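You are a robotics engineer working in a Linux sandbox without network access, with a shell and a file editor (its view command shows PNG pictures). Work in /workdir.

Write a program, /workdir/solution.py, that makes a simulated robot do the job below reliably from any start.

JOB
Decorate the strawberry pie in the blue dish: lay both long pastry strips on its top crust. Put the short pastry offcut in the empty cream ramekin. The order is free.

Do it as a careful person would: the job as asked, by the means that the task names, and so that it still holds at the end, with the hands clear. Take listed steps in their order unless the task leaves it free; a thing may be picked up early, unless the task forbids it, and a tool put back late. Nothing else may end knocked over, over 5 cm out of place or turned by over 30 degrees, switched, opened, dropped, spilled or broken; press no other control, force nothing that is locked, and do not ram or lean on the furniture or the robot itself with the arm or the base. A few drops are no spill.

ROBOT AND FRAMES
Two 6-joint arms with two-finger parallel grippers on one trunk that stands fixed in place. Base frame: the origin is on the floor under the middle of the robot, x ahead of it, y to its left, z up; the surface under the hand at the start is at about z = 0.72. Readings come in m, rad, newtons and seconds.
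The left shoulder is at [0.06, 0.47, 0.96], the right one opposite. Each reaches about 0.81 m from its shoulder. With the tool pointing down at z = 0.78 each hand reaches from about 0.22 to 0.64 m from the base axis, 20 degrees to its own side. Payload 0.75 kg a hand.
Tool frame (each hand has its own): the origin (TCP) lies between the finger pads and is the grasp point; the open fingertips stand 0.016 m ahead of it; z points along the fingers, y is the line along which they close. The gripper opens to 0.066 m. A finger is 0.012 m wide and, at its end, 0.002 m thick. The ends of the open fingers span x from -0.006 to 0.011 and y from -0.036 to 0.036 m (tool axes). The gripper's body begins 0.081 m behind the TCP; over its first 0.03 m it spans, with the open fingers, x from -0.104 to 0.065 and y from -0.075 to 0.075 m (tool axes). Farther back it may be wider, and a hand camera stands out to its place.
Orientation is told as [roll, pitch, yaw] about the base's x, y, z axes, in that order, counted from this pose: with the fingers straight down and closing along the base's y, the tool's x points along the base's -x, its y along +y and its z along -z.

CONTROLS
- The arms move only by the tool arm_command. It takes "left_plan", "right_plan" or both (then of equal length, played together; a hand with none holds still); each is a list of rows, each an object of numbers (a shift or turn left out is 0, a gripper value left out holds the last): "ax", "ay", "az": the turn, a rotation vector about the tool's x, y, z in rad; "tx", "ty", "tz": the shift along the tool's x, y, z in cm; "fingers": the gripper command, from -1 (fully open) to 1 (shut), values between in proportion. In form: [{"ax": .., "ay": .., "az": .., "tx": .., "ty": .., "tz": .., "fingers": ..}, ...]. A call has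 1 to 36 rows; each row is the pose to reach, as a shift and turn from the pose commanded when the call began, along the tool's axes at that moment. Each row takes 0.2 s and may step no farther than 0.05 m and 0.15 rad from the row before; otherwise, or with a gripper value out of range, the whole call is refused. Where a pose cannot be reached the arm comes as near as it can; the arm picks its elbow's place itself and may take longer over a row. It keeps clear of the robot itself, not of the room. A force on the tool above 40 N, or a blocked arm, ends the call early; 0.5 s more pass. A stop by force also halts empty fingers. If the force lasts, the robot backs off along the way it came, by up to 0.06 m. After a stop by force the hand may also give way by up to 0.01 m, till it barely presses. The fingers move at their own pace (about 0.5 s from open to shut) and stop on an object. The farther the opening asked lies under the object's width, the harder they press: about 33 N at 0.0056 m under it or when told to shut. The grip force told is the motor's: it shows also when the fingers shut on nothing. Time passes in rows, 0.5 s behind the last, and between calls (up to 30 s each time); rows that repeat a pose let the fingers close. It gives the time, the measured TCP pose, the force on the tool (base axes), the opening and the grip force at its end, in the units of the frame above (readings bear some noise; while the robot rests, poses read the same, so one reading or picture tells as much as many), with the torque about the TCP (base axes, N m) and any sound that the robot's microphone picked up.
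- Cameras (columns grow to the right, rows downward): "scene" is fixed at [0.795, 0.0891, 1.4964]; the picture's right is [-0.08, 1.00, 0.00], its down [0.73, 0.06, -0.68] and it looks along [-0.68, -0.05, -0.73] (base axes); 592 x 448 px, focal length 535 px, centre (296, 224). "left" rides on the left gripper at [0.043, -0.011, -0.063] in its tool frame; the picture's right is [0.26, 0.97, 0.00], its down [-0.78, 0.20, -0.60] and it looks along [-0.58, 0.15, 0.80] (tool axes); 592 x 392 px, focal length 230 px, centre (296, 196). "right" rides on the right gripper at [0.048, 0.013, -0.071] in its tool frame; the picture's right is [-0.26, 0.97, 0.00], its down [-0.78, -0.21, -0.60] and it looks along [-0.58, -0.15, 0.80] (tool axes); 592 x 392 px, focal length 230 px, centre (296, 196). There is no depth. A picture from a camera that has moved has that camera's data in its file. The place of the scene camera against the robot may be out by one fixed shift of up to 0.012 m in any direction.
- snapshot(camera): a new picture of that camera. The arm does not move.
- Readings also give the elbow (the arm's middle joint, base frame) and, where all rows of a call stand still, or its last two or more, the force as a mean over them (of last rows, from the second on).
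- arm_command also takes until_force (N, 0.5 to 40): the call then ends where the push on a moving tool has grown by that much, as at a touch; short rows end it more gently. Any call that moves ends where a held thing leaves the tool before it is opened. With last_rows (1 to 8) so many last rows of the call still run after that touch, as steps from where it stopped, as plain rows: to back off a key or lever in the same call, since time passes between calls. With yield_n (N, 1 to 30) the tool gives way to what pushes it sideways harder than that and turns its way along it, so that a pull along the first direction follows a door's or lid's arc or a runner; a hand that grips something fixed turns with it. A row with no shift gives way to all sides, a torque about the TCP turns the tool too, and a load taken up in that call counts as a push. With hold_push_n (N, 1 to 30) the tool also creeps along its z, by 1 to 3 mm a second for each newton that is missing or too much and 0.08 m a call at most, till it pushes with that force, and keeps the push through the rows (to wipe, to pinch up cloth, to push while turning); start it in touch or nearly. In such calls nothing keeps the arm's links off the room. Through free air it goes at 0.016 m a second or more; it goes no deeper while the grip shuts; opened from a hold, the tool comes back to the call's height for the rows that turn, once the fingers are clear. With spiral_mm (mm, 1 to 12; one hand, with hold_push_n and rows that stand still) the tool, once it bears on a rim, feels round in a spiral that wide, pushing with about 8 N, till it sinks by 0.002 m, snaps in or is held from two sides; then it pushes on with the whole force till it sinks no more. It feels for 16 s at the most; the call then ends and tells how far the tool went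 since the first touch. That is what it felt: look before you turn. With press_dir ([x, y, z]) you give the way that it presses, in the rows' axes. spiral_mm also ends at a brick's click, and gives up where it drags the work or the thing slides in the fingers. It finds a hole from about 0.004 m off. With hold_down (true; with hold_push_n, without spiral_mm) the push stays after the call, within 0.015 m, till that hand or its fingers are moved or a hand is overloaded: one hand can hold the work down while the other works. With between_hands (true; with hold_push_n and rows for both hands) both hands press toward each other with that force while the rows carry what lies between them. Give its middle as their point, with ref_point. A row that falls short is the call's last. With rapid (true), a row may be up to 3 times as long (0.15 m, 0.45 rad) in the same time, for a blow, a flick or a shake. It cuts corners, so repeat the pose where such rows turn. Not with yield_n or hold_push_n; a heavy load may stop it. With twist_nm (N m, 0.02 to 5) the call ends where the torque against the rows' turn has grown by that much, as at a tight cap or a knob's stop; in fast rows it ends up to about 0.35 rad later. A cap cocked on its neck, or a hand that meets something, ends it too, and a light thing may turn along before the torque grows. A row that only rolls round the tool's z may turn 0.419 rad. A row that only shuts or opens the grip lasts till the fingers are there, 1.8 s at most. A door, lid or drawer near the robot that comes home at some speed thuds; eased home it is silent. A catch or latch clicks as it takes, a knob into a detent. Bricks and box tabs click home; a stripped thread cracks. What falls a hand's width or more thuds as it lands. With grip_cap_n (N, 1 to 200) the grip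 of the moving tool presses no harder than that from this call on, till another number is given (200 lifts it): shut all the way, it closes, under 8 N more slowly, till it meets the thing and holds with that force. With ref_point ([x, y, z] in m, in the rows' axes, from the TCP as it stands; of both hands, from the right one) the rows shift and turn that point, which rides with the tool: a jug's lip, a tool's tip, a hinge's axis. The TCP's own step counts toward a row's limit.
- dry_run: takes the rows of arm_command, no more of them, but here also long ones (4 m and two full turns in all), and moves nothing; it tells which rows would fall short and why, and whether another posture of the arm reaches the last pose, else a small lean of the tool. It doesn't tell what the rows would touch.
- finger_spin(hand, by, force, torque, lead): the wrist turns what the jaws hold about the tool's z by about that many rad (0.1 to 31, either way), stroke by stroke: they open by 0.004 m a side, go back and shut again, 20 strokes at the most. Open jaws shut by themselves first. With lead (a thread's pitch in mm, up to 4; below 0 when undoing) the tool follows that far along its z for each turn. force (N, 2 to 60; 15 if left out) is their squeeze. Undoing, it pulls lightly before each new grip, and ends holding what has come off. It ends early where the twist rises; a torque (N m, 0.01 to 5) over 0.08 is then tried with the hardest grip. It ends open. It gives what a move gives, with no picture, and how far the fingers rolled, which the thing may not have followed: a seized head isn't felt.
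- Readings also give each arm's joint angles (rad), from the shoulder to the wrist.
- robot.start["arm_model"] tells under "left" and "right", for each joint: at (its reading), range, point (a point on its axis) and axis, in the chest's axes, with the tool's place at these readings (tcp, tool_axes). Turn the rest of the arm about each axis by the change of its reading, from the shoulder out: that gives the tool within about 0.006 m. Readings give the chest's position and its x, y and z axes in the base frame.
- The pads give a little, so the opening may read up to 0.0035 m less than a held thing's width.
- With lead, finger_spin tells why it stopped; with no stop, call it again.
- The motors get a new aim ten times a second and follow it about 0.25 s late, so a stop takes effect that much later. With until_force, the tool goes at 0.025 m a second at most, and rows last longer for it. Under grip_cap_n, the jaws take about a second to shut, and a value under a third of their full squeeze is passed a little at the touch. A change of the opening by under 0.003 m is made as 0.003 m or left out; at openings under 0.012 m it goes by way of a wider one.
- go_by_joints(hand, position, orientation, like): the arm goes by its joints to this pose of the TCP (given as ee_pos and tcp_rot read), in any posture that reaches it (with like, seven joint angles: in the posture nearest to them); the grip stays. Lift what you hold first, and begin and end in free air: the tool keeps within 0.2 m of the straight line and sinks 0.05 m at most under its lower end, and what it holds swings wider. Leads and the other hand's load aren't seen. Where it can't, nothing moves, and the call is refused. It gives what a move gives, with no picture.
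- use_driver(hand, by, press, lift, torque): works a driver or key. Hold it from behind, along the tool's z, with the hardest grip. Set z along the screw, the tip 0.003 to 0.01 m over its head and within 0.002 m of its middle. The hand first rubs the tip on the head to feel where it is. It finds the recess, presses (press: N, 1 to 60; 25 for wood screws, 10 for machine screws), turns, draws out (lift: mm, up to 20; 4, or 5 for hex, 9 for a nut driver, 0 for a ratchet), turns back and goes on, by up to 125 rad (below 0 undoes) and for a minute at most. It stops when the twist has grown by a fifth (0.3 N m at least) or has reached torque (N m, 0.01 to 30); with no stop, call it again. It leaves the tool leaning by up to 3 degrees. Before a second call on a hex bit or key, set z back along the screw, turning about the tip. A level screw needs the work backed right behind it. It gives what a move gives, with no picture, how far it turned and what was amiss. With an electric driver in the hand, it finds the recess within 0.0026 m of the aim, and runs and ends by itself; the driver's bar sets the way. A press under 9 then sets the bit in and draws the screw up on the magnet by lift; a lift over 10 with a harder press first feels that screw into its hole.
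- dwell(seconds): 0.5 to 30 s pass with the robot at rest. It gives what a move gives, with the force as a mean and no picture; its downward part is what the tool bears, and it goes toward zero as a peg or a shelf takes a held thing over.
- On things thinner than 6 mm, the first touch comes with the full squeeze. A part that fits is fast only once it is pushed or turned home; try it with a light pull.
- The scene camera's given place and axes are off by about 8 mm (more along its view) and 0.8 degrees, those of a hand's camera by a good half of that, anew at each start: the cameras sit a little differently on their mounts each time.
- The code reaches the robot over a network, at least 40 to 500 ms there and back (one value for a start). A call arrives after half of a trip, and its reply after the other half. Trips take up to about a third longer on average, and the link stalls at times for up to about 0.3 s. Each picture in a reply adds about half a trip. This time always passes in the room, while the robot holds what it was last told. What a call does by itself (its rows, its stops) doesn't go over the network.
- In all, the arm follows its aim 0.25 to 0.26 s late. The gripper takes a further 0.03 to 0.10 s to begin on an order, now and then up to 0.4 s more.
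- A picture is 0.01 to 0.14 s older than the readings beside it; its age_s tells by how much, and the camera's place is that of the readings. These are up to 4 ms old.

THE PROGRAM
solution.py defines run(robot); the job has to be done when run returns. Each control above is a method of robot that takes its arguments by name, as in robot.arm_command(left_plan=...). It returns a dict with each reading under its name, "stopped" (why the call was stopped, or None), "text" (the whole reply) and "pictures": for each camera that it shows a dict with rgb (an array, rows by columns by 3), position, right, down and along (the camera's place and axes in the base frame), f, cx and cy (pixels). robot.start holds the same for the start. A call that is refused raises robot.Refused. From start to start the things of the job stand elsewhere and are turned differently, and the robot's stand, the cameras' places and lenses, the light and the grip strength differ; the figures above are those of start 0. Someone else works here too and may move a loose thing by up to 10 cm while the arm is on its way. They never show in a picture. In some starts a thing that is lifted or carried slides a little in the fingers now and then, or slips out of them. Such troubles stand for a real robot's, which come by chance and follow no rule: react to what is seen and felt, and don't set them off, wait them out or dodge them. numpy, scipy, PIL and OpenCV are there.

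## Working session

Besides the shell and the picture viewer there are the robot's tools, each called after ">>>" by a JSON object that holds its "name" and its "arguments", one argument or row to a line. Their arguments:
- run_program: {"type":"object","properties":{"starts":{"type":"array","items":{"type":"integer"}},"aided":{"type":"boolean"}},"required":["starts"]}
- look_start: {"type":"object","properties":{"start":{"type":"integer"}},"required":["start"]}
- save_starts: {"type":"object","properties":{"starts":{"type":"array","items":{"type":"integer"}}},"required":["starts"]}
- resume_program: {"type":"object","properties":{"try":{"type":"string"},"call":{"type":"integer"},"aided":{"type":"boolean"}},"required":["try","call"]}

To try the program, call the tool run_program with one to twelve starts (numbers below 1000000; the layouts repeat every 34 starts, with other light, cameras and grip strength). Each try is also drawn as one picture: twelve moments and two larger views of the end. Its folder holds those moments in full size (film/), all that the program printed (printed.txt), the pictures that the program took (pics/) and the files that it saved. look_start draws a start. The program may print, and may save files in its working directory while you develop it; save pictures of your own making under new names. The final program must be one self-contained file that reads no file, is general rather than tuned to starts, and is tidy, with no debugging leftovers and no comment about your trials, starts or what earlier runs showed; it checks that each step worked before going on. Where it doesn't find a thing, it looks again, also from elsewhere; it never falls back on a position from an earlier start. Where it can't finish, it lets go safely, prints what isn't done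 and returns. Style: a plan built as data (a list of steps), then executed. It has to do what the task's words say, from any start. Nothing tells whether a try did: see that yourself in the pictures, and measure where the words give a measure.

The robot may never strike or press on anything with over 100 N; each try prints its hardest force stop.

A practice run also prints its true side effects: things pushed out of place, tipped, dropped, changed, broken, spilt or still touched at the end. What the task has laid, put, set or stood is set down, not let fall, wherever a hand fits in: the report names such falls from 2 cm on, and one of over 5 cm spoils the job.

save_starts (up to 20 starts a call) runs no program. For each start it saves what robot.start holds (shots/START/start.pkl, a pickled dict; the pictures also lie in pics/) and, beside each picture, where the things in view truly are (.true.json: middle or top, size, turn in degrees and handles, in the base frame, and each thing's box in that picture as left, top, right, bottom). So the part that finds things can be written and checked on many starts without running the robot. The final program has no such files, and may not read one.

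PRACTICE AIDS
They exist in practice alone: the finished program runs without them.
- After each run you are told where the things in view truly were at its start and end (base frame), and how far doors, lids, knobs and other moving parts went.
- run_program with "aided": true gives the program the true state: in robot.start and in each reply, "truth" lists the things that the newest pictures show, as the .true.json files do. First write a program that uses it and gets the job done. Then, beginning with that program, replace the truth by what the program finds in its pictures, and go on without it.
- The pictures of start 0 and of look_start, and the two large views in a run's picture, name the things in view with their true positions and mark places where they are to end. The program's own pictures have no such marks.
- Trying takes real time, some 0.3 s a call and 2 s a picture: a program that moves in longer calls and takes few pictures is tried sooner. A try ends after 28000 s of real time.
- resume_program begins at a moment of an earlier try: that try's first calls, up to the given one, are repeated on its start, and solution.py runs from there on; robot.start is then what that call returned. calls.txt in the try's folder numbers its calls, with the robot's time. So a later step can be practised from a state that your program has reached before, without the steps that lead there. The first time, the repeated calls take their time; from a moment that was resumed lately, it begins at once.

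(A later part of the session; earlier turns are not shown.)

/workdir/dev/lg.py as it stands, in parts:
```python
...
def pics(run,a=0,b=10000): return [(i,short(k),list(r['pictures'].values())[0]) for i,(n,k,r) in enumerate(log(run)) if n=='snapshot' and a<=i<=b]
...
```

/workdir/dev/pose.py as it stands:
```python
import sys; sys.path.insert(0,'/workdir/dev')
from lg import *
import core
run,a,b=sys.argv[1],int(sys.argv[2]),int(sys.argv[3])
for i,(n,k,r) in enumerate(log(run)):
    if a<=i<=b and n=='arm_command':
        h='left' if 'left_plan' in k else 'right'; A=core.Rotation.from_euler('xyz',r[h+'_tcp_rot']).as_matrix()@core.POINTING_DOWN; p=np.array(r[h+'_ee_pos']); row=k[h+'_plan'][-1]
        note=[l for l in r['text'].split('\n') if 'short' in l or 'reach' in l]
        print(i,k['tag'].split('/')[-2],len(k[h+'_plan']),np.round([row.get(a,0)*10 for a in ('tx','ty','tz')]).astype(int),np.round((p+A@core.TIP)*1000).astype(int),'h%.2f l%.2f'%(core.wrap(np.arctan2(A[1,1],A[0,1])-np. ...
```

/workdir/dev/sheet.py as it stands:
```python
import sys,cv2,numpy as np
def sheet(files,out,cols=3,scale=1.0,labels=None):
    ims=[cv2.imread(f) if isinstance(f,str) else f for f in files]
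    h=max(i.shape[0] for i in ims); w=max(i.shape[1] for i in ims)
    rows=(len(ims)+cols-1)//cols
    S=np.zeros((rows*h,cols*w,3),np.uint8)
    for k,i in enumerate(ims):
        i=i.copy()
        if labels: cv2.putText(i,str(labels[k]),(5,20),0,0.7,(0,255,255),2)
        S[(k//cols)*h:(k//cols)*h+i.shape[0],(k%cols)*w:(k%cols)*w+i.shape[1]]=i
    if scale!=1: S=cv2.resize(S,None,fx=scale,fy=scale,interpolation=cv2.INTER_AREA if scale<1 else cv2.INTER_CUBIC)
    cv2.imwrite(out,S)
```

>>> {"name": "run_program", "arguments": {
  "starts": [236,237,238,239,240,241,242,243,244,245,246,247],
  "aided": true
}}

```text
start 236: the program ran to its end; ended at 265 s after 239 calls; force stops 0; side effects: none; picture: runs/086_start236/film.png
truly, at the start (base frame, m): pastry offcut middle [0.379, -0.02, 0.722]; ramekin middle [0.263, -0.229, 0.743], turned -124.0 degrees; pastry strip middle [0.349, 0.078, 0.722]; strawberry pie middle [0.372, 0.387, 0.753]; pastry strip middle [0.449, 0.085, 0.722]; pie dish middle [0.372, 0.384, 0.751], turned 0.0 degrees; baking sheet middle [0.39, 0.38, 0.729], turned 0.0 degrees
truly, at the end (base frame, m): pastry offcut middle [0.265, -0.231, 0.73]; ramekin middle [0.263, -0.229, 0.743], turned -124.0 degrees; pastry strip middle [0.342, 0.366, 0.782]; strawberry pie middle [0.372, 0.387, 0.753]; pastry strip middle [0.422, 0.391, 0.778]; pie dish middle [0.372, 0.384, 0.751], turned 0.0 degrees; baking sheet middle [0.39, 0.38, 0.729], turned 0.0 degrees
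o38R 14.5 >10.9! >8.9 >r H37 gone:0 ok
s45L 16.4 >12.2! >9.6! >6.8 >p H53 H91:89 w H97:98 w f55^18:0 ok
s35L 13.3 >9.9 >p H41 f57^13:0 ok
calls 240 real 640

start 237: the program ran to its end; ended at 201 s after 164 calls; force stops 0; side effects: none; picture: runs/086_start237/film.png
truly, at the start (base frame, m): pastry offcut middle [0.379, -0.07, 0.722]; ramekin middle [0.393, -0.28, 0.743], turned -176.0 degrees; pastry strip middle [0.349, 0.028, 0.722]; strawberry pie middle [0.372, 0.337, 0.753]; pastry strip middle [0.449, 0.035, 0.722]; pie dish middle [0.372, 0.334, 0.751], turned 0.0 degrees; baking sheet middle [0.39, 0.33, 0.729], turned 0.0 degrees
truly, at the end (base frame, m): pastry offcut middle [0.418, -0.29, 0.734]; ramekin middle [0.393, -0.28, 0.743], turned -176.0 degrees; pastry strip middle [0.342, 0.323, 0.781]; strawberry pie middle [0.372, 0.337, 0.753]; pastry strip middle [0.413, 0.346, 0.778]; pie dish middle [0.372, 0.334, 0.751], turned 0.0 degrees; baking sheet middle [0.39, 0.33, 0.729], turned 0.0 degrees
o39R 14.4 >10.8! >9.8 >r H35 f33:0 ok
s46L 16.5 >12.3 >p H50 f59^7:0 ok
s36L 13.2 >9.8 >p H40 f55^15:0 ok
calls 165 real 361

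start 238: the program ran to its end; ended at 218 s after 177 calls; force stops 0; side effects: none; picture: runs/086_start238/film.png
truly, at the start (base frame, m): pastry offcut middle [0.379, -0.07, 0.722]; ramekin middle [0.255, -0.263, 0.743], turned -52.0 degrees; pastry strip middle [0.349, 0.028, 0.722]; strawberry pie middle [0.372, 0.337, 0.753]; pastry strip middle [0.449, 0.035, 0.722]; pie dish middle [0.372, 0.334, 0.751], turned 0.0 degrees; baking sheet middle [0.39, 0.33, 0.729], turned 0.0 degrees
truly, at the end (base frame, m): pastry offcut middle [0.234, -0.251, 0.731]; ramekin middle [0.255, -0.264, 0.743], turned -52.0 degrees; pastry strip middle [0.336, 0.317, 0.781]; strawberry pie middle [0.372, 0.337, 0.753]; pastry strip middle [0.406, 0.341, 0.779]; pie dish middle [0.372, 0.334, 0.751], turned 0.0 degrees; baking sheet middle [0.39, 0.33, 0.729], turned 0.0 degrees
o37R 14.7 >11.0! >10.0 >r H35 f32:0 ok
s44L 17.1 >12.8 >p H50 f54^8:0 ok
s34L 12.7 >9.5! >7.9! >6.7 >p H43 f54^15:0 ok
calls 178 real 409

start 239: the program ran to its end; ended at 260 s after 189 calls; force stops 0; side effects: none; picture: runs/086_start239/film.png
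truly, at the start (base frame, m): pastry offcut middle [0.379, -0.07, 0.722]; ramekin middle [0.327, -0.271, 0.743], turned -156.0 degrees; pastry strip middle [0.349, 0.028, 0.722]; strawberry pie middle [0.372, 0.337, 0.753]; pastry strip middle [0.449, 0.035, 0.722]; pie dish middle [0.372, 0.334, 0.751], turned 0.0 degrees; baking sheet middle [0.39, 0.33, 0.729], turned 0.0 degrees
truly, at the end (base frame, m): pastry offcut middle [0.317, -0.281, 0.73]; ramekin middle [0.318, -0.278, 0.743], turned -158.0 degrees; pastry strip middle [0.343, 0.318, 0.782]; strawberry pie middle [0.372, 0.337, 0.753]; pastry strip middle [0.415, 0.341, 0.778]; pie dish middle [0.372, 0.334, 0.751], turned 0.0 degrees; baking sheet middle [0.39, 0.33, 0.729], turned 0.0 degrees
o38R 13.7 >10.2 >r H36 f36:66 w f37:0 ok
s45L 16.6 >12.4 >p H52 f62^7:0 ok
s35L 13.2 >9.9! >5.0 >p H43 f59^14:0 ok
calls 190 real 420

start 240: the program ran to its end; ended at 200 s after 165 calls; force stops 0; side effects: none; picture: runs/086_start240/film.png
truly, at the start (base frame, m): pastry offcut middle [0.379, -0.07, 0.722]; ramekin middle [0.354, -0.291, 0.743], turned -179.0 degrees; pastry strip middle [0.349, 0.028, 0.722]; strawberry pie middle [0.372, 0.337, 0.753]; pastry strip middle [0.449, 0.035, 0.722]; pie dish middle [0.372, 0.334, 0.751], turned 0.0 degrees; baking sheet middle [0.39, 0.33, 0.729], turned 0.0 degrees
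truly, at the end (base frame, m): pastry offcut middle [0.308, -0.255, 0.73]; ramekin middle [0.308, -0.257, 0.743], turned -178.0 degrees; pastry strip middle [0.34, 0.311, 0.784]; strawberry pie middle [0.372, 0.337, 0.753]; pastry strip middle [0.393, 0.331, 0.78]; pie dish middle [0.372, 0.334, 0.751], turned 0.0 degrees; baking sheet middle [0.39, 0.33, 0.729], turned 0.0 degrees
o39R 14.7 >10.9 >r H36 f36:1 ok
s46L 16.5 >12.3 >p H50 f54^12:0 ok
s36L 11.8 >8.8! >4.7 >p H40 f54^20:0 ok
calls 166 real 368

start 241: the program ran to its end; ended at 235 s after 172 calls; force stops 0; side effects: none; picture: runs/086_start241/film.png
truly, at the start (base frame, m): pastry offcut middle [0.379, -0.07, 0.722]; ramekin middle [0.28, -0.134, 0.743], turned 69.0 degrees; pastry strip middle [0.349, 0.028, 0.722]; strawberry pie middle [0.372, 0.337, 0.753]; pastry strip middle [0.449, 0.035, 0.722]; pie dish middle [0.372, 0.334, 0.751], turned 0.0 degrees; baking sheet middle [0.39, 0.33, 0.729], turned 0.0 degrees
truly, at the end (base frame, m): pastry offcut middle [0.284, -0.135, 0.73]; ramekin middle [0.28, -0.134, 0.743], turned 69.0 degrees; pastry strip middle [0.342, 0.309, 0.781]; strawberry pie middle [0.372, 0.337, 0.753]; pastry strip middle [0.41, 0.34, 0.779]; pie dish middle [0.372, 0.334, 0.751], turned 0.0 degrees; baking sheet middle [0.39, 0.33, 0.729], turned 0.0 degrees
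o37R 14.9 >11.2 >r H36 f36:0 ok
s44L 16.6 >12.4! >10.6! >9.0 >p H51 f58^8:0 ok
s34L 12.9 >9.6 >p H39 f56^15:0 ok
calls 173 real 378

start 242: the program ran to its end; ended at 387 s after 288 calls; force stops 0; side effects: none; picture: runs/086_start242/film.png
truly, at the start (base frame, m): pastry offcut middle [0.671, 0.077, 0.722]; ramekin middle [0.615, -0.097, 0.743], turned 6.0 degrees; pastry strip middle [0.581, 0.126, 0.722]; strawberry pie middle [0.378, 0.36, 0.753]; pastry strip middle [0.646, 0.201, 0.722]; pie dish middle [0.38, 0.358, 0.751], turned 45.0 degrees; baking sheet middle [0.396, 0.368, 0.729], turned 45.0 degrees
truly, at the end (base frame, m): pastry offcut middle [0.604, -0.099, 0.731]; ramekin middle [0.607, -0.105, 0.743], turned 6.0 degrees; pastry strip middle [0.356, 0.324, 0.781]; strawberry pie middle [0.378, 0.36, 0.753]; pastry strip middle [0.41, 0.406, 0.779]; pie dish middle [0.38, 0.358, 0.751], turned 45.0 degrees; baking sheet middle [0.396, 0.368, 0.729], turned 45.0 degrees
s65L l24 17.1 >11.1 >p H36 f57^11:0 ok
s58L l16 13.4 >8.7! >5.0 >p H36 f56^13:0 ok
o68L l42 14.7 >5.6 >t gone f43:0 Setback: the offcut is not where it was.
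o56L l18 12.1 >7.8! >4.8! >t H56 f58:0 o44R l22 12.1 >4.8! >r f60 f55:0 ok
calls 289 real 627

start 243: the program ran to its end; ended at 194 s after 184 calls; force stops 0; side effects: none; picture: runs/086_start243/film.png
truly, at the start (base frame, m): pastry offcut middle [0.379, -0.02, 0.722]; ramekin middle [0.329, -0.122, 0.743], turned -89.0 degrees; pastry strip middle [0.349, 0.078, 0.722]; strawberry pie middle [0.372, 0.387, 0.753]; pastry strip middle [0.449, 0.085, 0.722]; pie dish middle [0.372, 0.384, 0.751], turned 0.0 degrees; baking sheet middle [0.39, 0.38, 0.729], turned 0.0 degrees
truly, at the end (base frame, m): pastry offcut middle [0.299, -0.116, 0.735]; ramekin middle [0.329, -0.122, 0.743], turned -89.0 degrees; pastry strip middle [0.346, 0.361, 0.782]; strawberry pie middle [0.372, 0.387, 0.753]; pastry strip middle [0.415, 0.383, 0.779]; pie dish middle [0.372, 0.384, 0.751], turned 0.0 degrees; baking sheet middle [0.39, 0.38, 0.729], turned 0.0 degrees
o41R 14.3 >10.7! >9.3 >r H36 f36:0 ok
s47L 16.9 >12.6! >11.6 >p H51 f56^11:0 ok
s38L 13.1 >9.8! >6.3 >p H40 f54^14:0 ok
calls 185 real 353

start 244: the program ran to its end; ended at 331 s after 276 calls; force stops 0; side effects: none; picture: runs/086_start244/film.png
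truly, at the start (base frame, m): pastry offcut middle [0.671, 0.077, 0.722]; ramekin middle [0.684, -0.159, 0.743], turned 76.0 degrees; pastry strip middle [0.581, 0.126, 0.722]; strawberry pie middle [0.378, 0.36, 0.753]; pastry strip middle [0.646, 0.201, 0.722]; pie dish middle [0.38, 0.358, 0.751], turned 45.0 degrees; baking sheet middle [0.396, 0.368, 0.729], turned 45.0 degrees
truly, at the end (base frame, m): pastry offcut middle [0.68, -0.161, 0.731]; ramekin middle [0.673, -0.168, 0.743], turned 78.0 degrees; pastry strip middle [0.381, 0.36, 0.783]; strawberry pie middle [0.378, 0.36, 0.753]; pastry strip middle [0.349, 0.309, 0.776]; pie dish middle [0.38, 0.358, 0.751], turned 45.0 degrees; baking sheet middle [0.396, 0.368, 0.729], turned 45.0 degrees
s65L l24 16.1 >10.5 >p gone gone:0 Setback: the strip does not show at the pie.
s53L 12.7 >9.5 >p H54 f68^7:0 ok
s58L l18 12.6 >8.2! >6.0 >p H30 f49^15:0 ok
o67L l44 13.7 >5.2 >t H39 f40:0 o46R l22 9.8 >4.0! >3.9 >r H45 f46:0 ok
calls 277 real 539

start 245: the program ran to its end; ended at 192 s after 157 calls; force stops 0; side effects: none; picture: runs/086_start245/film.png
truly, at the start (base frame, m): pastry offcut middle [0.379, -0.07, 0.722]; ramekin middle [0.258, -0.24, 0.743], turned 50.0 degrees; pastry strip middle [0.349, 0.028, 0.722]; strawberry pie middle [0.372, 0.337, 0.753]; pastry strip middle [0.449, 0.035, 0.722]; pie dish middle [0.372, 0.334, 0.751], turned 0.0 degrees; baking sheet middle [0.39, 0.33, 0.729], turned 0.0 degrees
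truly, at the end (base frame, m): pastry offcut middle [0.258, -0.234, 0.73]; ramekin middle [0.258, -0.24, 0.743], turned 50.0 degrees; pastry strip middle [0.342, 0.317, 0.782]; strawberry pie middle [0.372, 0.337, 0.753]; pastry strip middle [0.41, 0.341, 0.778]; pie dish middle [0.372, 0.334, 0.751], turned 0.0 degrees; baking sheet middle [0.39, 0.33, 0.729], turned 0.0 degrees
o37R 15.2 >11.3 >r H36 f36:0 ok
s44L 17.7 >13.2 >p H51 f57^8:2 ok
s34L 13.4 >10.0 >p H39 f52^15:0 ok
calls 158 real 327

start 246: the program ran to its end; ended at 295 s after 266 calls; force stops 1, the hardest at 40 N; side effects: none; picture: runs/086_start246/film.png
truly, at the start (base frame, m): pastry offcut middle [0.289, -0.388, 0.722]; ramekin middle [0.242, -0.154, 0.743], turned 97.0 degrees; pastry strip middle [0.337, -0.298, 0.722]; strawberry pie middle [0.572, -0.096, 0.753]; pastry strip middle [0.413, -0.364, 0.722]; pie dish middle [0.57, -0.098, 0.751], turned -45.0 degrees; baking sheet middle [0.58, -0.113, 0.729], turned -45.0 degrees
truly, at the end (base frame, m): pastry offcut middle [0.245, -0.159, 0.732]; ramekin middle [0.249, -0.156, 0.743], turned 95.0 degrees; pastry strip middle [0.569, -0.14, 0.782]; strawberry pie middle [0.572, -0.096, 0.753]; pastry strip middle [0.53, -0.044, 0.776]; pie dish middle [0.57, -0.098, 0.751], turned -45.0 degrees; baking sheet middle [0.58, -0.113, 0.729], turned -45.0 degrees
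  STOP 17 ['straddle', 'lower', 'play'] stopped in row 1 (right hand): the force on the tool passed its limit at 40 N (the readings are from after the stop); the commanded pose is now the measured one
Setback: the right hand ran into something.
s40R 16.6 >12.4 >p H48 H110:145 w f61^7:0 ok
s32R 13.1 >9.8 >p f40^19 f40^18:0 ok
o28R 14.3 >8.7! >7.7! >5.0! gone:7 Setback: the offcut did not come up.
o24R 6.5 >2.6! >r H57 f60:0 ok
calls 267 real 657

start 247: the program ran to its end; ended at 197 s after 154 calls; force stops 0; side effects: none; picture: runs/086_start247/film.png
truly, at the start (base frame, m): pastry offcut middle [0.379, -0.07, 0.722]; ramekin middle [0.275, -0.206, 0.743], turned -97.0 degrees; pastry strip middle [0.349, 0.028, 0.722]; strawberry pie middle [0.372, 0.337, 0.753]; pastry strip middle [0.449, 0.035, 0.722]; pie dish middle [0.372, 0.334, 0.751], turned 0.0 degrees; baking sheet middle [0.39, 0.33, 0.729], turned 0.0 degrees
truly, at the end (base frame, m): pastry offcut middle [0.272, -0.201, 0.73]; ramekin middle [0.275, -0.206, 0.743], turned -97.0 degrees; pastry strip middle [0.343, 0.316, 0.781]; strawberry pie middle [0.372, 0.337, 0.753]; pastry strip middle [0.42, 0.345, 0.778]; pie dish middle [0.372, 0.334, 0.751], turned 0.0 degrees; baking sheet middle [0.39, 0.33, 0.729], turned 0.0 degrees
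o37R 14.5 >10.9 >r H36 f39:0 ok
s44L 16.7 >12.5 >p H48 f64^7:0 ok
s34L 13.4 >10.0 >p H44 f57^14:0 ok
calls 155 real 351
```

```bash
cd /workdir; python3 dev/pose.py 086_start246 4 22 j | cut -c1-125; python3 dev/pose.py 074_start212 8 20 j | cut -c1-125; python3 - <<'E'
import sys; sys.path.insert(0,'/workdir/dev')
from lg import *
P=pics('086_start246',3,17)
sheet([p['rgb'][...,::-1][:392] for i,t,p in P[:8]],'/workdir/dev/view/a.png',4,0.7,[f'{i} {t.split("/")[-1]}' for i,t,p in P[:8]])
E
```

```text
4 move 2 [ 3  1 36] [ 267 -399  834] h0.81 l0.06 R230 [1 1 7] [ 0.3  -0.18  2.56  0.06  0.72 -0.55] 
6 move 3 [-13 -11  74] [ 281 -396  758] h1.05 l0.01 R235 [-7 -4  6] [ 0.32  0.17  2.54  0.03  0.44 -0.76] 
7 move 1 [-4 -4 -3] [ 288 -394  759] h1.07 l0.01 R242 [-8 -4  3] [ 0.32  0.18  2.52  0.01  0.44 -0.75] 
9 move 2 [-6  3 23] [ 294 -386  739] h1.06 l0.05 R242 [4 0 8] [ 0.34  0.26  2.52  0.06  0.32 -0.78] 
10 move 1 [3 4 3] [ 289 -387  736] h1.05 l0.04 R239 [4 0 8] [ 0.34  0.27  2.52  0.07  0.31 -0.78] 
12 lower 1 [1 0 8] [ 288 -387  728] h1.05 l0.04 R238 [4 1 6] [ 0.34  0.3   2.53  0.08  0.28 -0.79] 
13 lower 1 [0 0 3] [ 287 -387  724] h1.05 l0.04 R238 [ 1 -1  7] [ 0.34  0.32  2.53  0.08  0.27 -0.8 ] 
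14 lower 1 [-1 -1  2] [ 286 -388  722] h1.05 l0.03 R238 [-4 -3  7] [ 0.34  0.32  2.53  0.08  0.26 -0.8 ] 
15 lower 1 [-1 -1  2] [ 286 -387  720] h1.06 l0.04 R239 [-9 -2 13] [ 0.34  0.33  2.53  0.1   0.26 -0.82] 
16 lower 1 [-1 -2  2] [ 287 -387  720] h1.06 l0.04 R239 [-10  -5  29] [ 0.34  0.33  2.53  0.1   0.26 -0.82] 
17 lower 1 [0 0 2] [ 286 -387  720] h1.05 l0.04 R239 [-2  1  7] [ 0.33  0.33  2.53  0.11  0.26 -0.83] 
18 move 13 [ -15 -383   37] [287  19 933] h0.00 l0.01 R541 [-8 18 -3] [ 1.1   0.56  1.13 -0.    1.46  1.1 ] 
19 move 5 [  -3    1 -144] [ 282 -391  859] h1.06 l0.03 R260 [ 0 -2 -9] [ 0.33 -0.19  2.45  0.02  0.86 -0.74] 
20 move 8 [ -66  -58 -164] [ 359 -366 1030] h0.00 l0.02 R426 [-10  -5  -7] [ 0.34 -0.14  1.78 -0.01  1.49  0.34] 
22 move 13 [ 16 381 -35] [271 394 967] h0.00 l0.01 R320 [12 -4  1] [ 0.34 -0.39  2.22  0.    1.32  0.33] 
9 move 3 [-7  7 76] [ 284 -398  762] h1.05 l0.08 R226 [ 3 -1  6] [ 0.27  0.13  2.57  0.13  0.38 -0.9 ] 
11 move 2 [-10   0  27] [ 284 -391  733] h1.06 l0.05 R232 [-6 -3  7] [ 0.31  0.27  2.55  0.13  0.29 -0.87] 
12 move 1 [-5 -4 -3] [ 290 -388  734] h1.05 l0.06 R237 [-7 -4  1] [ 0.32  0.27  2.53  0.13  0.29 -0.85] 
14 lower 1 [0 0 6] [ 290 -388  729] h1.05 l0.06 R238 [-7 -3  8] [ 0.32  0.3   2.53  0.14  0.28 -0.86] 
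15 lower 1 [0 0 4] [ 290 -388  725] h1.05 l0.05 R240 [-6 -3  8] [ 0.32  0.32  2.52  0.13  0.27 -0.86] 
16 lower 1 [1 0 2] [ 291 -388  723] h1.05 l0.05 R240 [-5 -2  8] [ 0.32  0.32  2.52  0.13  0.26 -0.86] 
17 lower 1 [1 0 2] [ 291 -388  720] h1.06 l0.05 R240 [-9 -1  6] [ 0.32  0.33  2.52  0.16  0.25 -0.89] 
18 lower 1 [1 0 2] [ 291 -388  720] h1.05 l0.06 R240 [-9 -4 21] [ 0.31  0.33  2.52  0.17  0.25 -0.9 ] 
19 lower 1 [0 0 2] [ 291 -388  720] h1.05 l0.06 R240 [-12  -4  33] [ 0.31  0.34  2.52  0.17  0.25 -0.91] 
20 straddle 1 [ 0  0 -5] [ 291 -388  721] h1.05 l0.06 R240 [-5  0 10] [ 0.31  0.34  2.52  0.17  0.25 -0.9 ] 
```

View /workdir/dev/view/a.png

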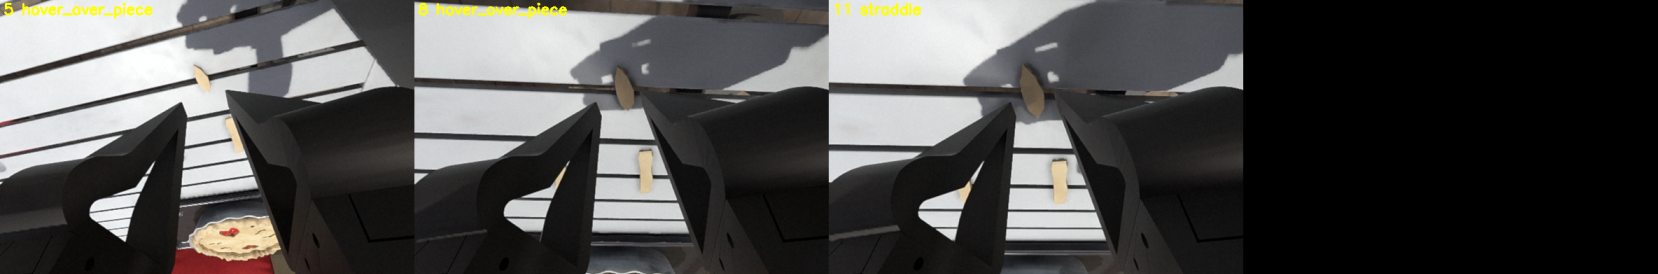

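```bash
cd /workdir && cat dev/src/b_arm.py
```

```text
# ------------------------------------------------------------------------------------- reaching

SHOULDERS = {"left": np.array([0.06, 0.47, 0.96]), "right": np.array([0.06, -0.47, 0.96])}
PARKING = {"left": np.array([0.27, 0.40, 0.97]), "right": np.array([0.27, -0.40, 0.97])}
PLATFORM_FRONT, PLATFORM_TOP = 0.18, 0.833
# From the shoulder to the wrist. In a stretched arm the joints' friction reads as a collision, so the
# full reach is kept for taking things from the table.
EASY_REACH, SAFE_REACH, FULL_REACH, ARM_LENGTH = 0.545, 0.572, 0.59, 0.605
LEAST_WRIST_BEND = 0.22
LEVEL_LEAN = 0.03  # the finger ends are level at this lean
STEEP_LEAN = 0.57
# In the tool's axes: the wrist, and the outermost corners of the gripper's body.
WRIST = np.array([0.0, 0.0, -0.2])
BODY = np.array([[x, side * y, z] for side in (-1, 1) for x, y, z in (
    (0.03, 0.075, -0.075), (-0.03, 0.075, -0.075), (0.065, 0.025, -0.07), (-0.12, 0.025, -0.081))])
HEADINGS = np.radians(np.arange(0, 360, 10))
LEANS = np.radians(np.arange(-22, 51, 2))
GLANCE_LEAN = 0.82  # for seeing the finger ends past a rim
EASY_SKEWS = {"offcut": 0.2, "strip": 0.06}
LIFT_OFF = (0.015, 0.04, 0.075, 0.11)  # row by row, gathering speed


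@dataclass(frozen=True)
class Stance:
    """How a hand stands: the fingers close across the heading and lean forward along it."""
    heading: float
    lean: float
    strain: float = 0.0


UPRIGHT = Stance(0.0, 0.0)


def tool_axes(heading, lean):
    angles = np.stack(np.broadcast_arrays(np.negative(lean), heading), axis=-1)
    return Rotation.from_euler("yz", angles).as_matrix() @ POINTING_DOWN


def bearing(hand, xy):
    offset = np.asarray(xy)[..., :2] - SHOULDERS[hand][:2]
    return np.arctan2(offset[..., 1], offset[..., 0])


def wrist_bend(hand, wrist, fingers):
    """Tell how far the wrist is from being straight or bent upward, where it would flip over."""
    offset = wrist - SHOULDERS[hand]
    reach, outward = np.linalg.norm(offset), bearing(hand, wrist)
    forearm_dip = np.arccos(min(reach / ARM_LENGTH, 1)) - np.arcsin(offset[2] / reach)
    ahead, aside = direction(outward + np.array([0, np.pi / 2])) @ fingers[:2]
    return np.hypot(max(np.arctan2(-fingers[2], ahead) - forearm_dip, 0), aside)


def strain(hand, tip, headings, leans, vessels):
    """Rate how hard stances are at a place: 0 is easy, infinite is out of reach or in collision."""
    axes = tool_axes(headings, leans)
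    reach = distance(tip + axes @ (WRIST - TIP), SHOULDERS[hand])
    roll = abs(wrap(headings - bearing(hand, tip)))
    body = tip + (BODY - TIP) @ axes.transpose(0, 2, 1)
    room = np.minimum(body[..., 2] - TABLE, np.maximum(body[..., 0] - PLATFORM_FRONT, body[..., 2] - PLATFORM_TOP))
    for vessel, xy in vessels.items():
        room = np.minimum(room, np.maximum(distance(body[..., :2], xy) - vessel.radius - 0.015,
                                           body[..., 2] - vessel.rim - 0.013))
    room = room.min(axis=1)
    slant = abs(leans - LEVEL_LEAN)  # even a slight one leaves the pinch to the fingers' corners
    cost = (np.maximum(reach - EASY_REACH, 0) / 0.03) ** 2 + 3 * np.tanh(slant / 0.1) + (slant / 0.25) ** 2 \
        + (roll / 2) ** 2 + (np.maximum(0.03 - room, 0) / 0.01) ** 2
    return np.where((reach < FULL_REACH) & (room > 0.004) & (roll < 2.6), cost, np.inf)


def best_stance(hand, tip, vessels, headings=HEADINGS, penalties=0.0, leans=LEANS):
    """Choose the easiest stance at a place from among some headings, each with its penalty."""
    index, leans = grid(np.arange(len(headings)), leans).reshape(-1, 2).T
    penalties = np.broadcast_to(penalties, len(headings))[index.astype(int)]
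    headings = np.asarray(headings)[index.astype(int)]
    costs = strain(hand, tip, headings, leans, vessels) + penalties
    best, outward = costs.argmin(), bearing(hand, tip)
    if not np.isfinite(costs[best]):
        return Stance(outward, STEEP_LEAN, np.inf)  # none will do, but this one comes near
    return Stance(outward + wrap(headings[best] - outward), leans[best], costs[best])


def gripping_stance(hand, piece, vessels):
    """Choose the stance for taking a piece across its width, with some skew where that is needed."""
    skews = np.radians(spread(50, 10))
    headings = np.concatenate([piece.angle + skews, piece.angle + np.pi + skews])
    penalties = (skews / EASY_SKEWS[piece.kind]) ** 2
    return best_stance(hand, at_height(piece.xy, TABLE), vessels, headings, np.tile(penalties, 2))


def glancing_stance(hand, tip, vessels, heading, bare_table):
    """Choose a stance near a heading in which the camera sees the finger ends against the bare table."""
    background = tip[:2] + 3 * (tip[2] - TABLE) * direction(HEADINGS)
    clutter = distance(background[:, None], bare_table).min(axis=1, initial=0.1) / 0.04
    outward = np.maximum(np.cos(HEADINGS - bearing(hand, tip)), 0)  # leaning that way flips the wrist
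    penalties = clutter ** 2 + 4 * outward ** 2 + 0.5 * wrap(HEADINGS - heading) ** 2
    stance = best_stance(hand, tip, vessels, HEADINGS, penalties, [GLANCE_LEAN])
    return stance if np.isfinite(stance.strain) else Stance(heading, GLANCE_LEAN)


def grip_row(opening):
    return {"fingers": float(1 - 2 * opening / FULL_OPENING)}


class Setback(Exception):
    """A step did not work, so the table has to be surveyed again."""


class Arm:
    """One arm with its hand and camera. The joints are soft, so every move goes by the readings."""

    def __init__(self, robot, hand):
        self.robot, self.hand = robot, hand
        self.reading = robot.start
        self.error = np.eye(3)
        self.stance = UPRIGHT
        self.home = self.tip
        self.load = None
        shift, quality = fit_camera_mount(View(robot.start["pictures"][hand]), self.tcp, self.axes, self.opening)
        self.mount = shift if quality > 0.35 else np.zeros(3)
        self.look(robot.start["pictures"][hand])

    @property
    def tcp(self):
        return np.array(self.reading[f"{self.hand}_ee_pos"])

    @property
    def read_axes(self):
        return Rotation.from_euler("xyz", self.reading[f"{self.hand}_tcp_rot"]).as_matrix() @ POINTING_DOWN

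    @property
    def axes(self):
        """The tool's true axes: the read ones, with the error that the camera has shown."""
        return self.read_axes @ self.error

    @property
    def tip(self):
        return self.tcp + self.axes @ TIP

    @property
    def opening(self):
        return self.reading[f"{self.hand}_gripper_width"]

    @property
    def push(self):
        """The upward force on the fingers, together with the joints' friction."""
        return self.reading[f"{self.hand}_wrist_force"][2]

    def look(self, picture=None, level=True):
        """Take a picture, and level both it and the tool's axes by the table where that shows."""
        view = View(picture or self.robot.snapshot(camera=self.hand)["pictures"][self.hand])
        view.position += self.read_axes @ self.mount
        view.swing(self.axes @ self.read_axes.T, self.tcp)
        tilt = fit_table_tilt(view) if level else None
        if tilt is not None:
            error = self.read_axes.T @ tilt @ self.axes
            if np.linalg.norm(turn_vector(error)) < 0.16:
                self.error = error
                view.swing(tilt, self.tcp)
        return view

    def axes_for(self, tip, stance):
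        """Return the axes for a stance, tipped about the finger ends if the wrist would be too far out or straight."""
        axes, shoulder = tool_axes(stance.heading, stance.lean), SHOULDERS[self.hand]
        reach = SAFE_REACH if self.load else np.interp(tip[2] - TABLE, (0.02, 0.05), (FULL_REACH, SAFE_REACH))
        for _ in range(30):
            tool = axes @ (self.error.T @ WRIST - TIP)
            inward = 0.01 * unit(np.cross(tool, shoulder - tip))
            if distance(tip + tool, shoulder) > reach:
                axes = turn(inward) @ axes
            elif wrist_bend(self.hand, tip + tool, axes @ self.error[2]) < LEAST_WRIST_BEND:
                axes = turn(-inward) @ axes
        return axes

    def play(self, rows):
        """Run rows; soft pastry comes and goes in the grip's sense, so only other stops count."""
        self.reading = self.robot.arm_command(**{f"{self.hand}_plan": rows})
        if self.reading["stopped"] and "left the tool" not in self.reading["stopped"]:
            raise Setback(f"the {self.hand} hand ran into something")

    def row(self, shift, twist=(0, 0, 0), opening=None):
        """Write a shift (base axes) and a turn (tool axes) of the aim as a row."""
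        values = np.r_[100 * self.read_axes.T @ shift, twist].tolist()
        return dict(zip(("tx", "ty", "tz", "ax", "ay", "az"), values), **({} if opening is None else grip_row(opening)))

    def command(self, shift, twist=np.zeros(3), pace=0.03, opening=None):
        """Shift and turn the aim by at most `pace` in each row."""
        count = max(1, np.linalg.norm(shift) / pace, np.linalg.norm(twist) / min(0.14, 5 * pace))
        count = min(int(np.ceil(count)), 36)
        self.play([self.row(share * shift, share * twist, opening) for share in np.arange(1, count + 1) / count])

    def move(self, tip, stance=None, within=0.01, pace=0.03, opening=None):
        """Take the finger ends straight to a place, and make up for what the soft joints leave."""
        stance = stance or self.stance
        if abs(stance.heading - self.stance.heading) > 2.4:
            halfway = Stance((stance.heading + self.stance.heading) / 2, (stance.lean + self.stance.lean) / 2)
            self.move((tip + self.tip) / 2, halfway, 0.05, pace, opening)
        self.stance = stance
        axes = self.axes_for(tip, stance)
        for _ in range(4):
            twist = self.error @ turn_vector(self.axes.T @ axes)
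            if distance(tip, self.tip) < within and np.linalg.norm(twist) < 0.02 + 2 * within:
                return
            self.command(tip - axes @ TIP - self.tcp, twist, pace, opening)
        if distance(tip, self.tip) > within + 0.02:
            raise Setback(f"the {self.hand} hand did not get to {np.round(tip, 2)}")

    def rise(self, height, pace=0.03):
        """Draw the hand back along its fingers, but no more than upward, to at least that height."""
        if self.stance.lean > 0.3 and self.tip[2] < RAMEKIN.rim - 0.003:
            self.lift_clear(at_height(self.tip[:2], RAMEKIN.rim + 0.012))
        gain = height - self.tip[2]
        if gain > 0.015:
            back = min(gain, 0.08) * np.tan(self.stance.lean) * direction(self.stance.heading)
            self.move(at_height(self.tip[:2] - back, height), within=0.015, pace=pace)

    def lift_clear(self, tip):
        """Rise a little, to a place. A leaning hand first turns about the shoulder, or its wrist would swing back."""
        if self.stance.lean > 0.3:
            outward, offset = direction(bearing(self.hand, self.tip)), self.tcp - SHOULDERS[self.hand]
            twist = 0.7 * (tip[2] - self.tip[2]) / (offset[:2] @ outward) * np.cross(at_height(outward, 0.0), UP)
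            self.command(np.cross(twist, offset), self.read_axes.T @ twist, pace=0.01)
        self.move(tip, within=0.006, pace=0.01)

    def travel(self, tip, stance, pace=0.03, opening=None):
        """Go to a place over the top of everything that stands on the table."""
        self.rise(TRAVEL_HEIGHT, pace)
        if distance(tip[:2], self.tip[:2]) > 0.04 or abs(stance.heading - self.stance.heading) > 0.3:
            self.move(at_height(tip[:2], max(tip[2], TRAVEL_HEIGHT)), stance, 0.025, pace, opening)
        self.move(tip, stance, pace=pace, opening=opening)

    def go_home(self):
        """Go back to where the hand started; a wrist that has flipped over has to get there by its joints."""
        self.rise(TRAVEL_HEIGHT)
        *upper, roll, bend, _ = self.reading[f"{self.hand}_joint angles"]
        if abs(roll) > 2.2 or bend < 0:
            self.reading = self.robot.go_by_joints(hand=self.hand, position=(self.home - POINTING_DOWN @ TIP).tolist(),
                                                   orientation=[0, 0, 0], like=[*upper, 0, np.pi / 2, 0])
            self.stance = UPRIGHT
        self.travel(self.home, UPRIGHT, opening=FULL_OPENING)

    def swing(self, tip, stance):
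        """Lift a load and carry it to a place in one go, as pastry draws out while it hangs."""
        start, axes = self.tip, self.axes_for(at_height(tip[:2], TRAVEL_HEIGHT), stance)
        inward = (0.5 if self.stance.lean > STEEP_LEAN else 0.1) * direction(bearing(self.hand, start))
        top = TRAVEL_HEIGHT - start[2]
        lifts = [at_height(-lift * inward, lift) for lift in LIFT_OFF if lift < top]
        lifted = lifts[-1] if lifts else np.zeros(3)
        shift, twist = tip - start + (self.axes - axes) @ TIP, self.error @ turn_vector(self.axes.T @ axes)
        count = int(np.ceil(max(3, distance(shift[:2], lifted[:2]) / 0.042, np.linalg.norm(twist) / 0.13)))
        if abs(stance.heading - self.stance.heading) < 2.4 and count < 30:
            heights = np.r_[np.full(count - 2, top), np.linspace(top, max(shift[2], top - 0.05), 3)[1:]]
            heights[0] = min(top, lifted[2] + 0.025)
            shares = np.arange(1, count + 1) / count
            path = np.column_stack([lifted[:2] + np.outer(shares, shift[:2] - lifted[:2]), heights])
            rows = [self.row(point, share * twist) for point, share in zip(path, shares)]
            self.play([self.row(lift) for lift in lifts] + rows)
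            if not self.reading["stopped"]:
                self.stance = stance
                return
        self.travel(tip, stance, pace=0.045)

    def lower(self, xy, height):
        """Creep down over a place, to a height or till the fingers are held up; tell if they were."""
        axes = self.axes_for(at_height(xy, height), self.stance)
        stalls, pushes = 0, []
        for _ in range(40):
            before = self.tip
            if before[2] < height + 0.0015:
                break
            sideways = np.clip(0.7 * (xy - before[:2]), -0.004, 0.004) * (stalls == 0)
            down = np.clip(0.6 * (before[2] - max(height, TABLE + 0.003)), 0.002, 0.01 if stalls == 0 else 0.002)
            self.command(np.r_[sideways, -down], 0.3 * self.error @ turn_vector(self.axes.T @ axes))
            stalls = stalls + 1 if before[2] - self.tip[2] < 0.0006 else 0
            pushes.append(self.push)
            # Friction alone can stall the joints for a while, but it does not raise the push.
            bearing_down = self.push > min(np.median(pushes[:3]), 6) + 4
            if stalls >= (2 if bearing_down else 5 if self.tip[2] < max(height, TABLE) + 0.008 else 9):
                return True
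        return False

    def set_opening(self, opening):
        for _ in range(2):
            if abs(self.opening - opening) > 0.002:
                self.play([grip_row(opening)] * 2)

    def squeeze(self, opening):
        """Close on pastry, and tell if that went smoothly.

        At its touch the fingers may overshoot and come back, which leaves them loose in the dent.
        They then take longer than a row that stands still, or they do not keep their opening.
        """
        readings = []
        for row in ({}, {}, grip_row(opening), {}, {}):
            self.play([row])
            readings.append((self.reading["time"], self.opening))
        times, openings = np.transpose(readings)
        still, closing, *waits = np.diff(times)
        return not 0.42 < closing - min(still, *waits) < 3 and np.ptp(openings[2:]) < 0.001

    def sway(self, reach):
        """Swing the hand from side to side as it rises a little, which shakes off pastry that barely clings."""
        sides = (1, 1, -1, -1) * 5 + (0,)
        self.play([self.row(side * reach * self.read_axes[:, 1] + height * UP)
                   for side, height in zip(sides, np.linspace(0, 0.005, len(sides)))])

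    def wipe(self, stroke, force, lowest):
        """Creep down till the fingers bear on something with a force, and draw them along it."""
        least = self.push
        for _ in range(16):
            if self.push > least + force or self.tip[2] < lowest:
                break
            self.command(-0.0015 * UP)
            least = min(least, self.push)
        self.command(at_height(stroke, 0.0), pace=0.004)
```

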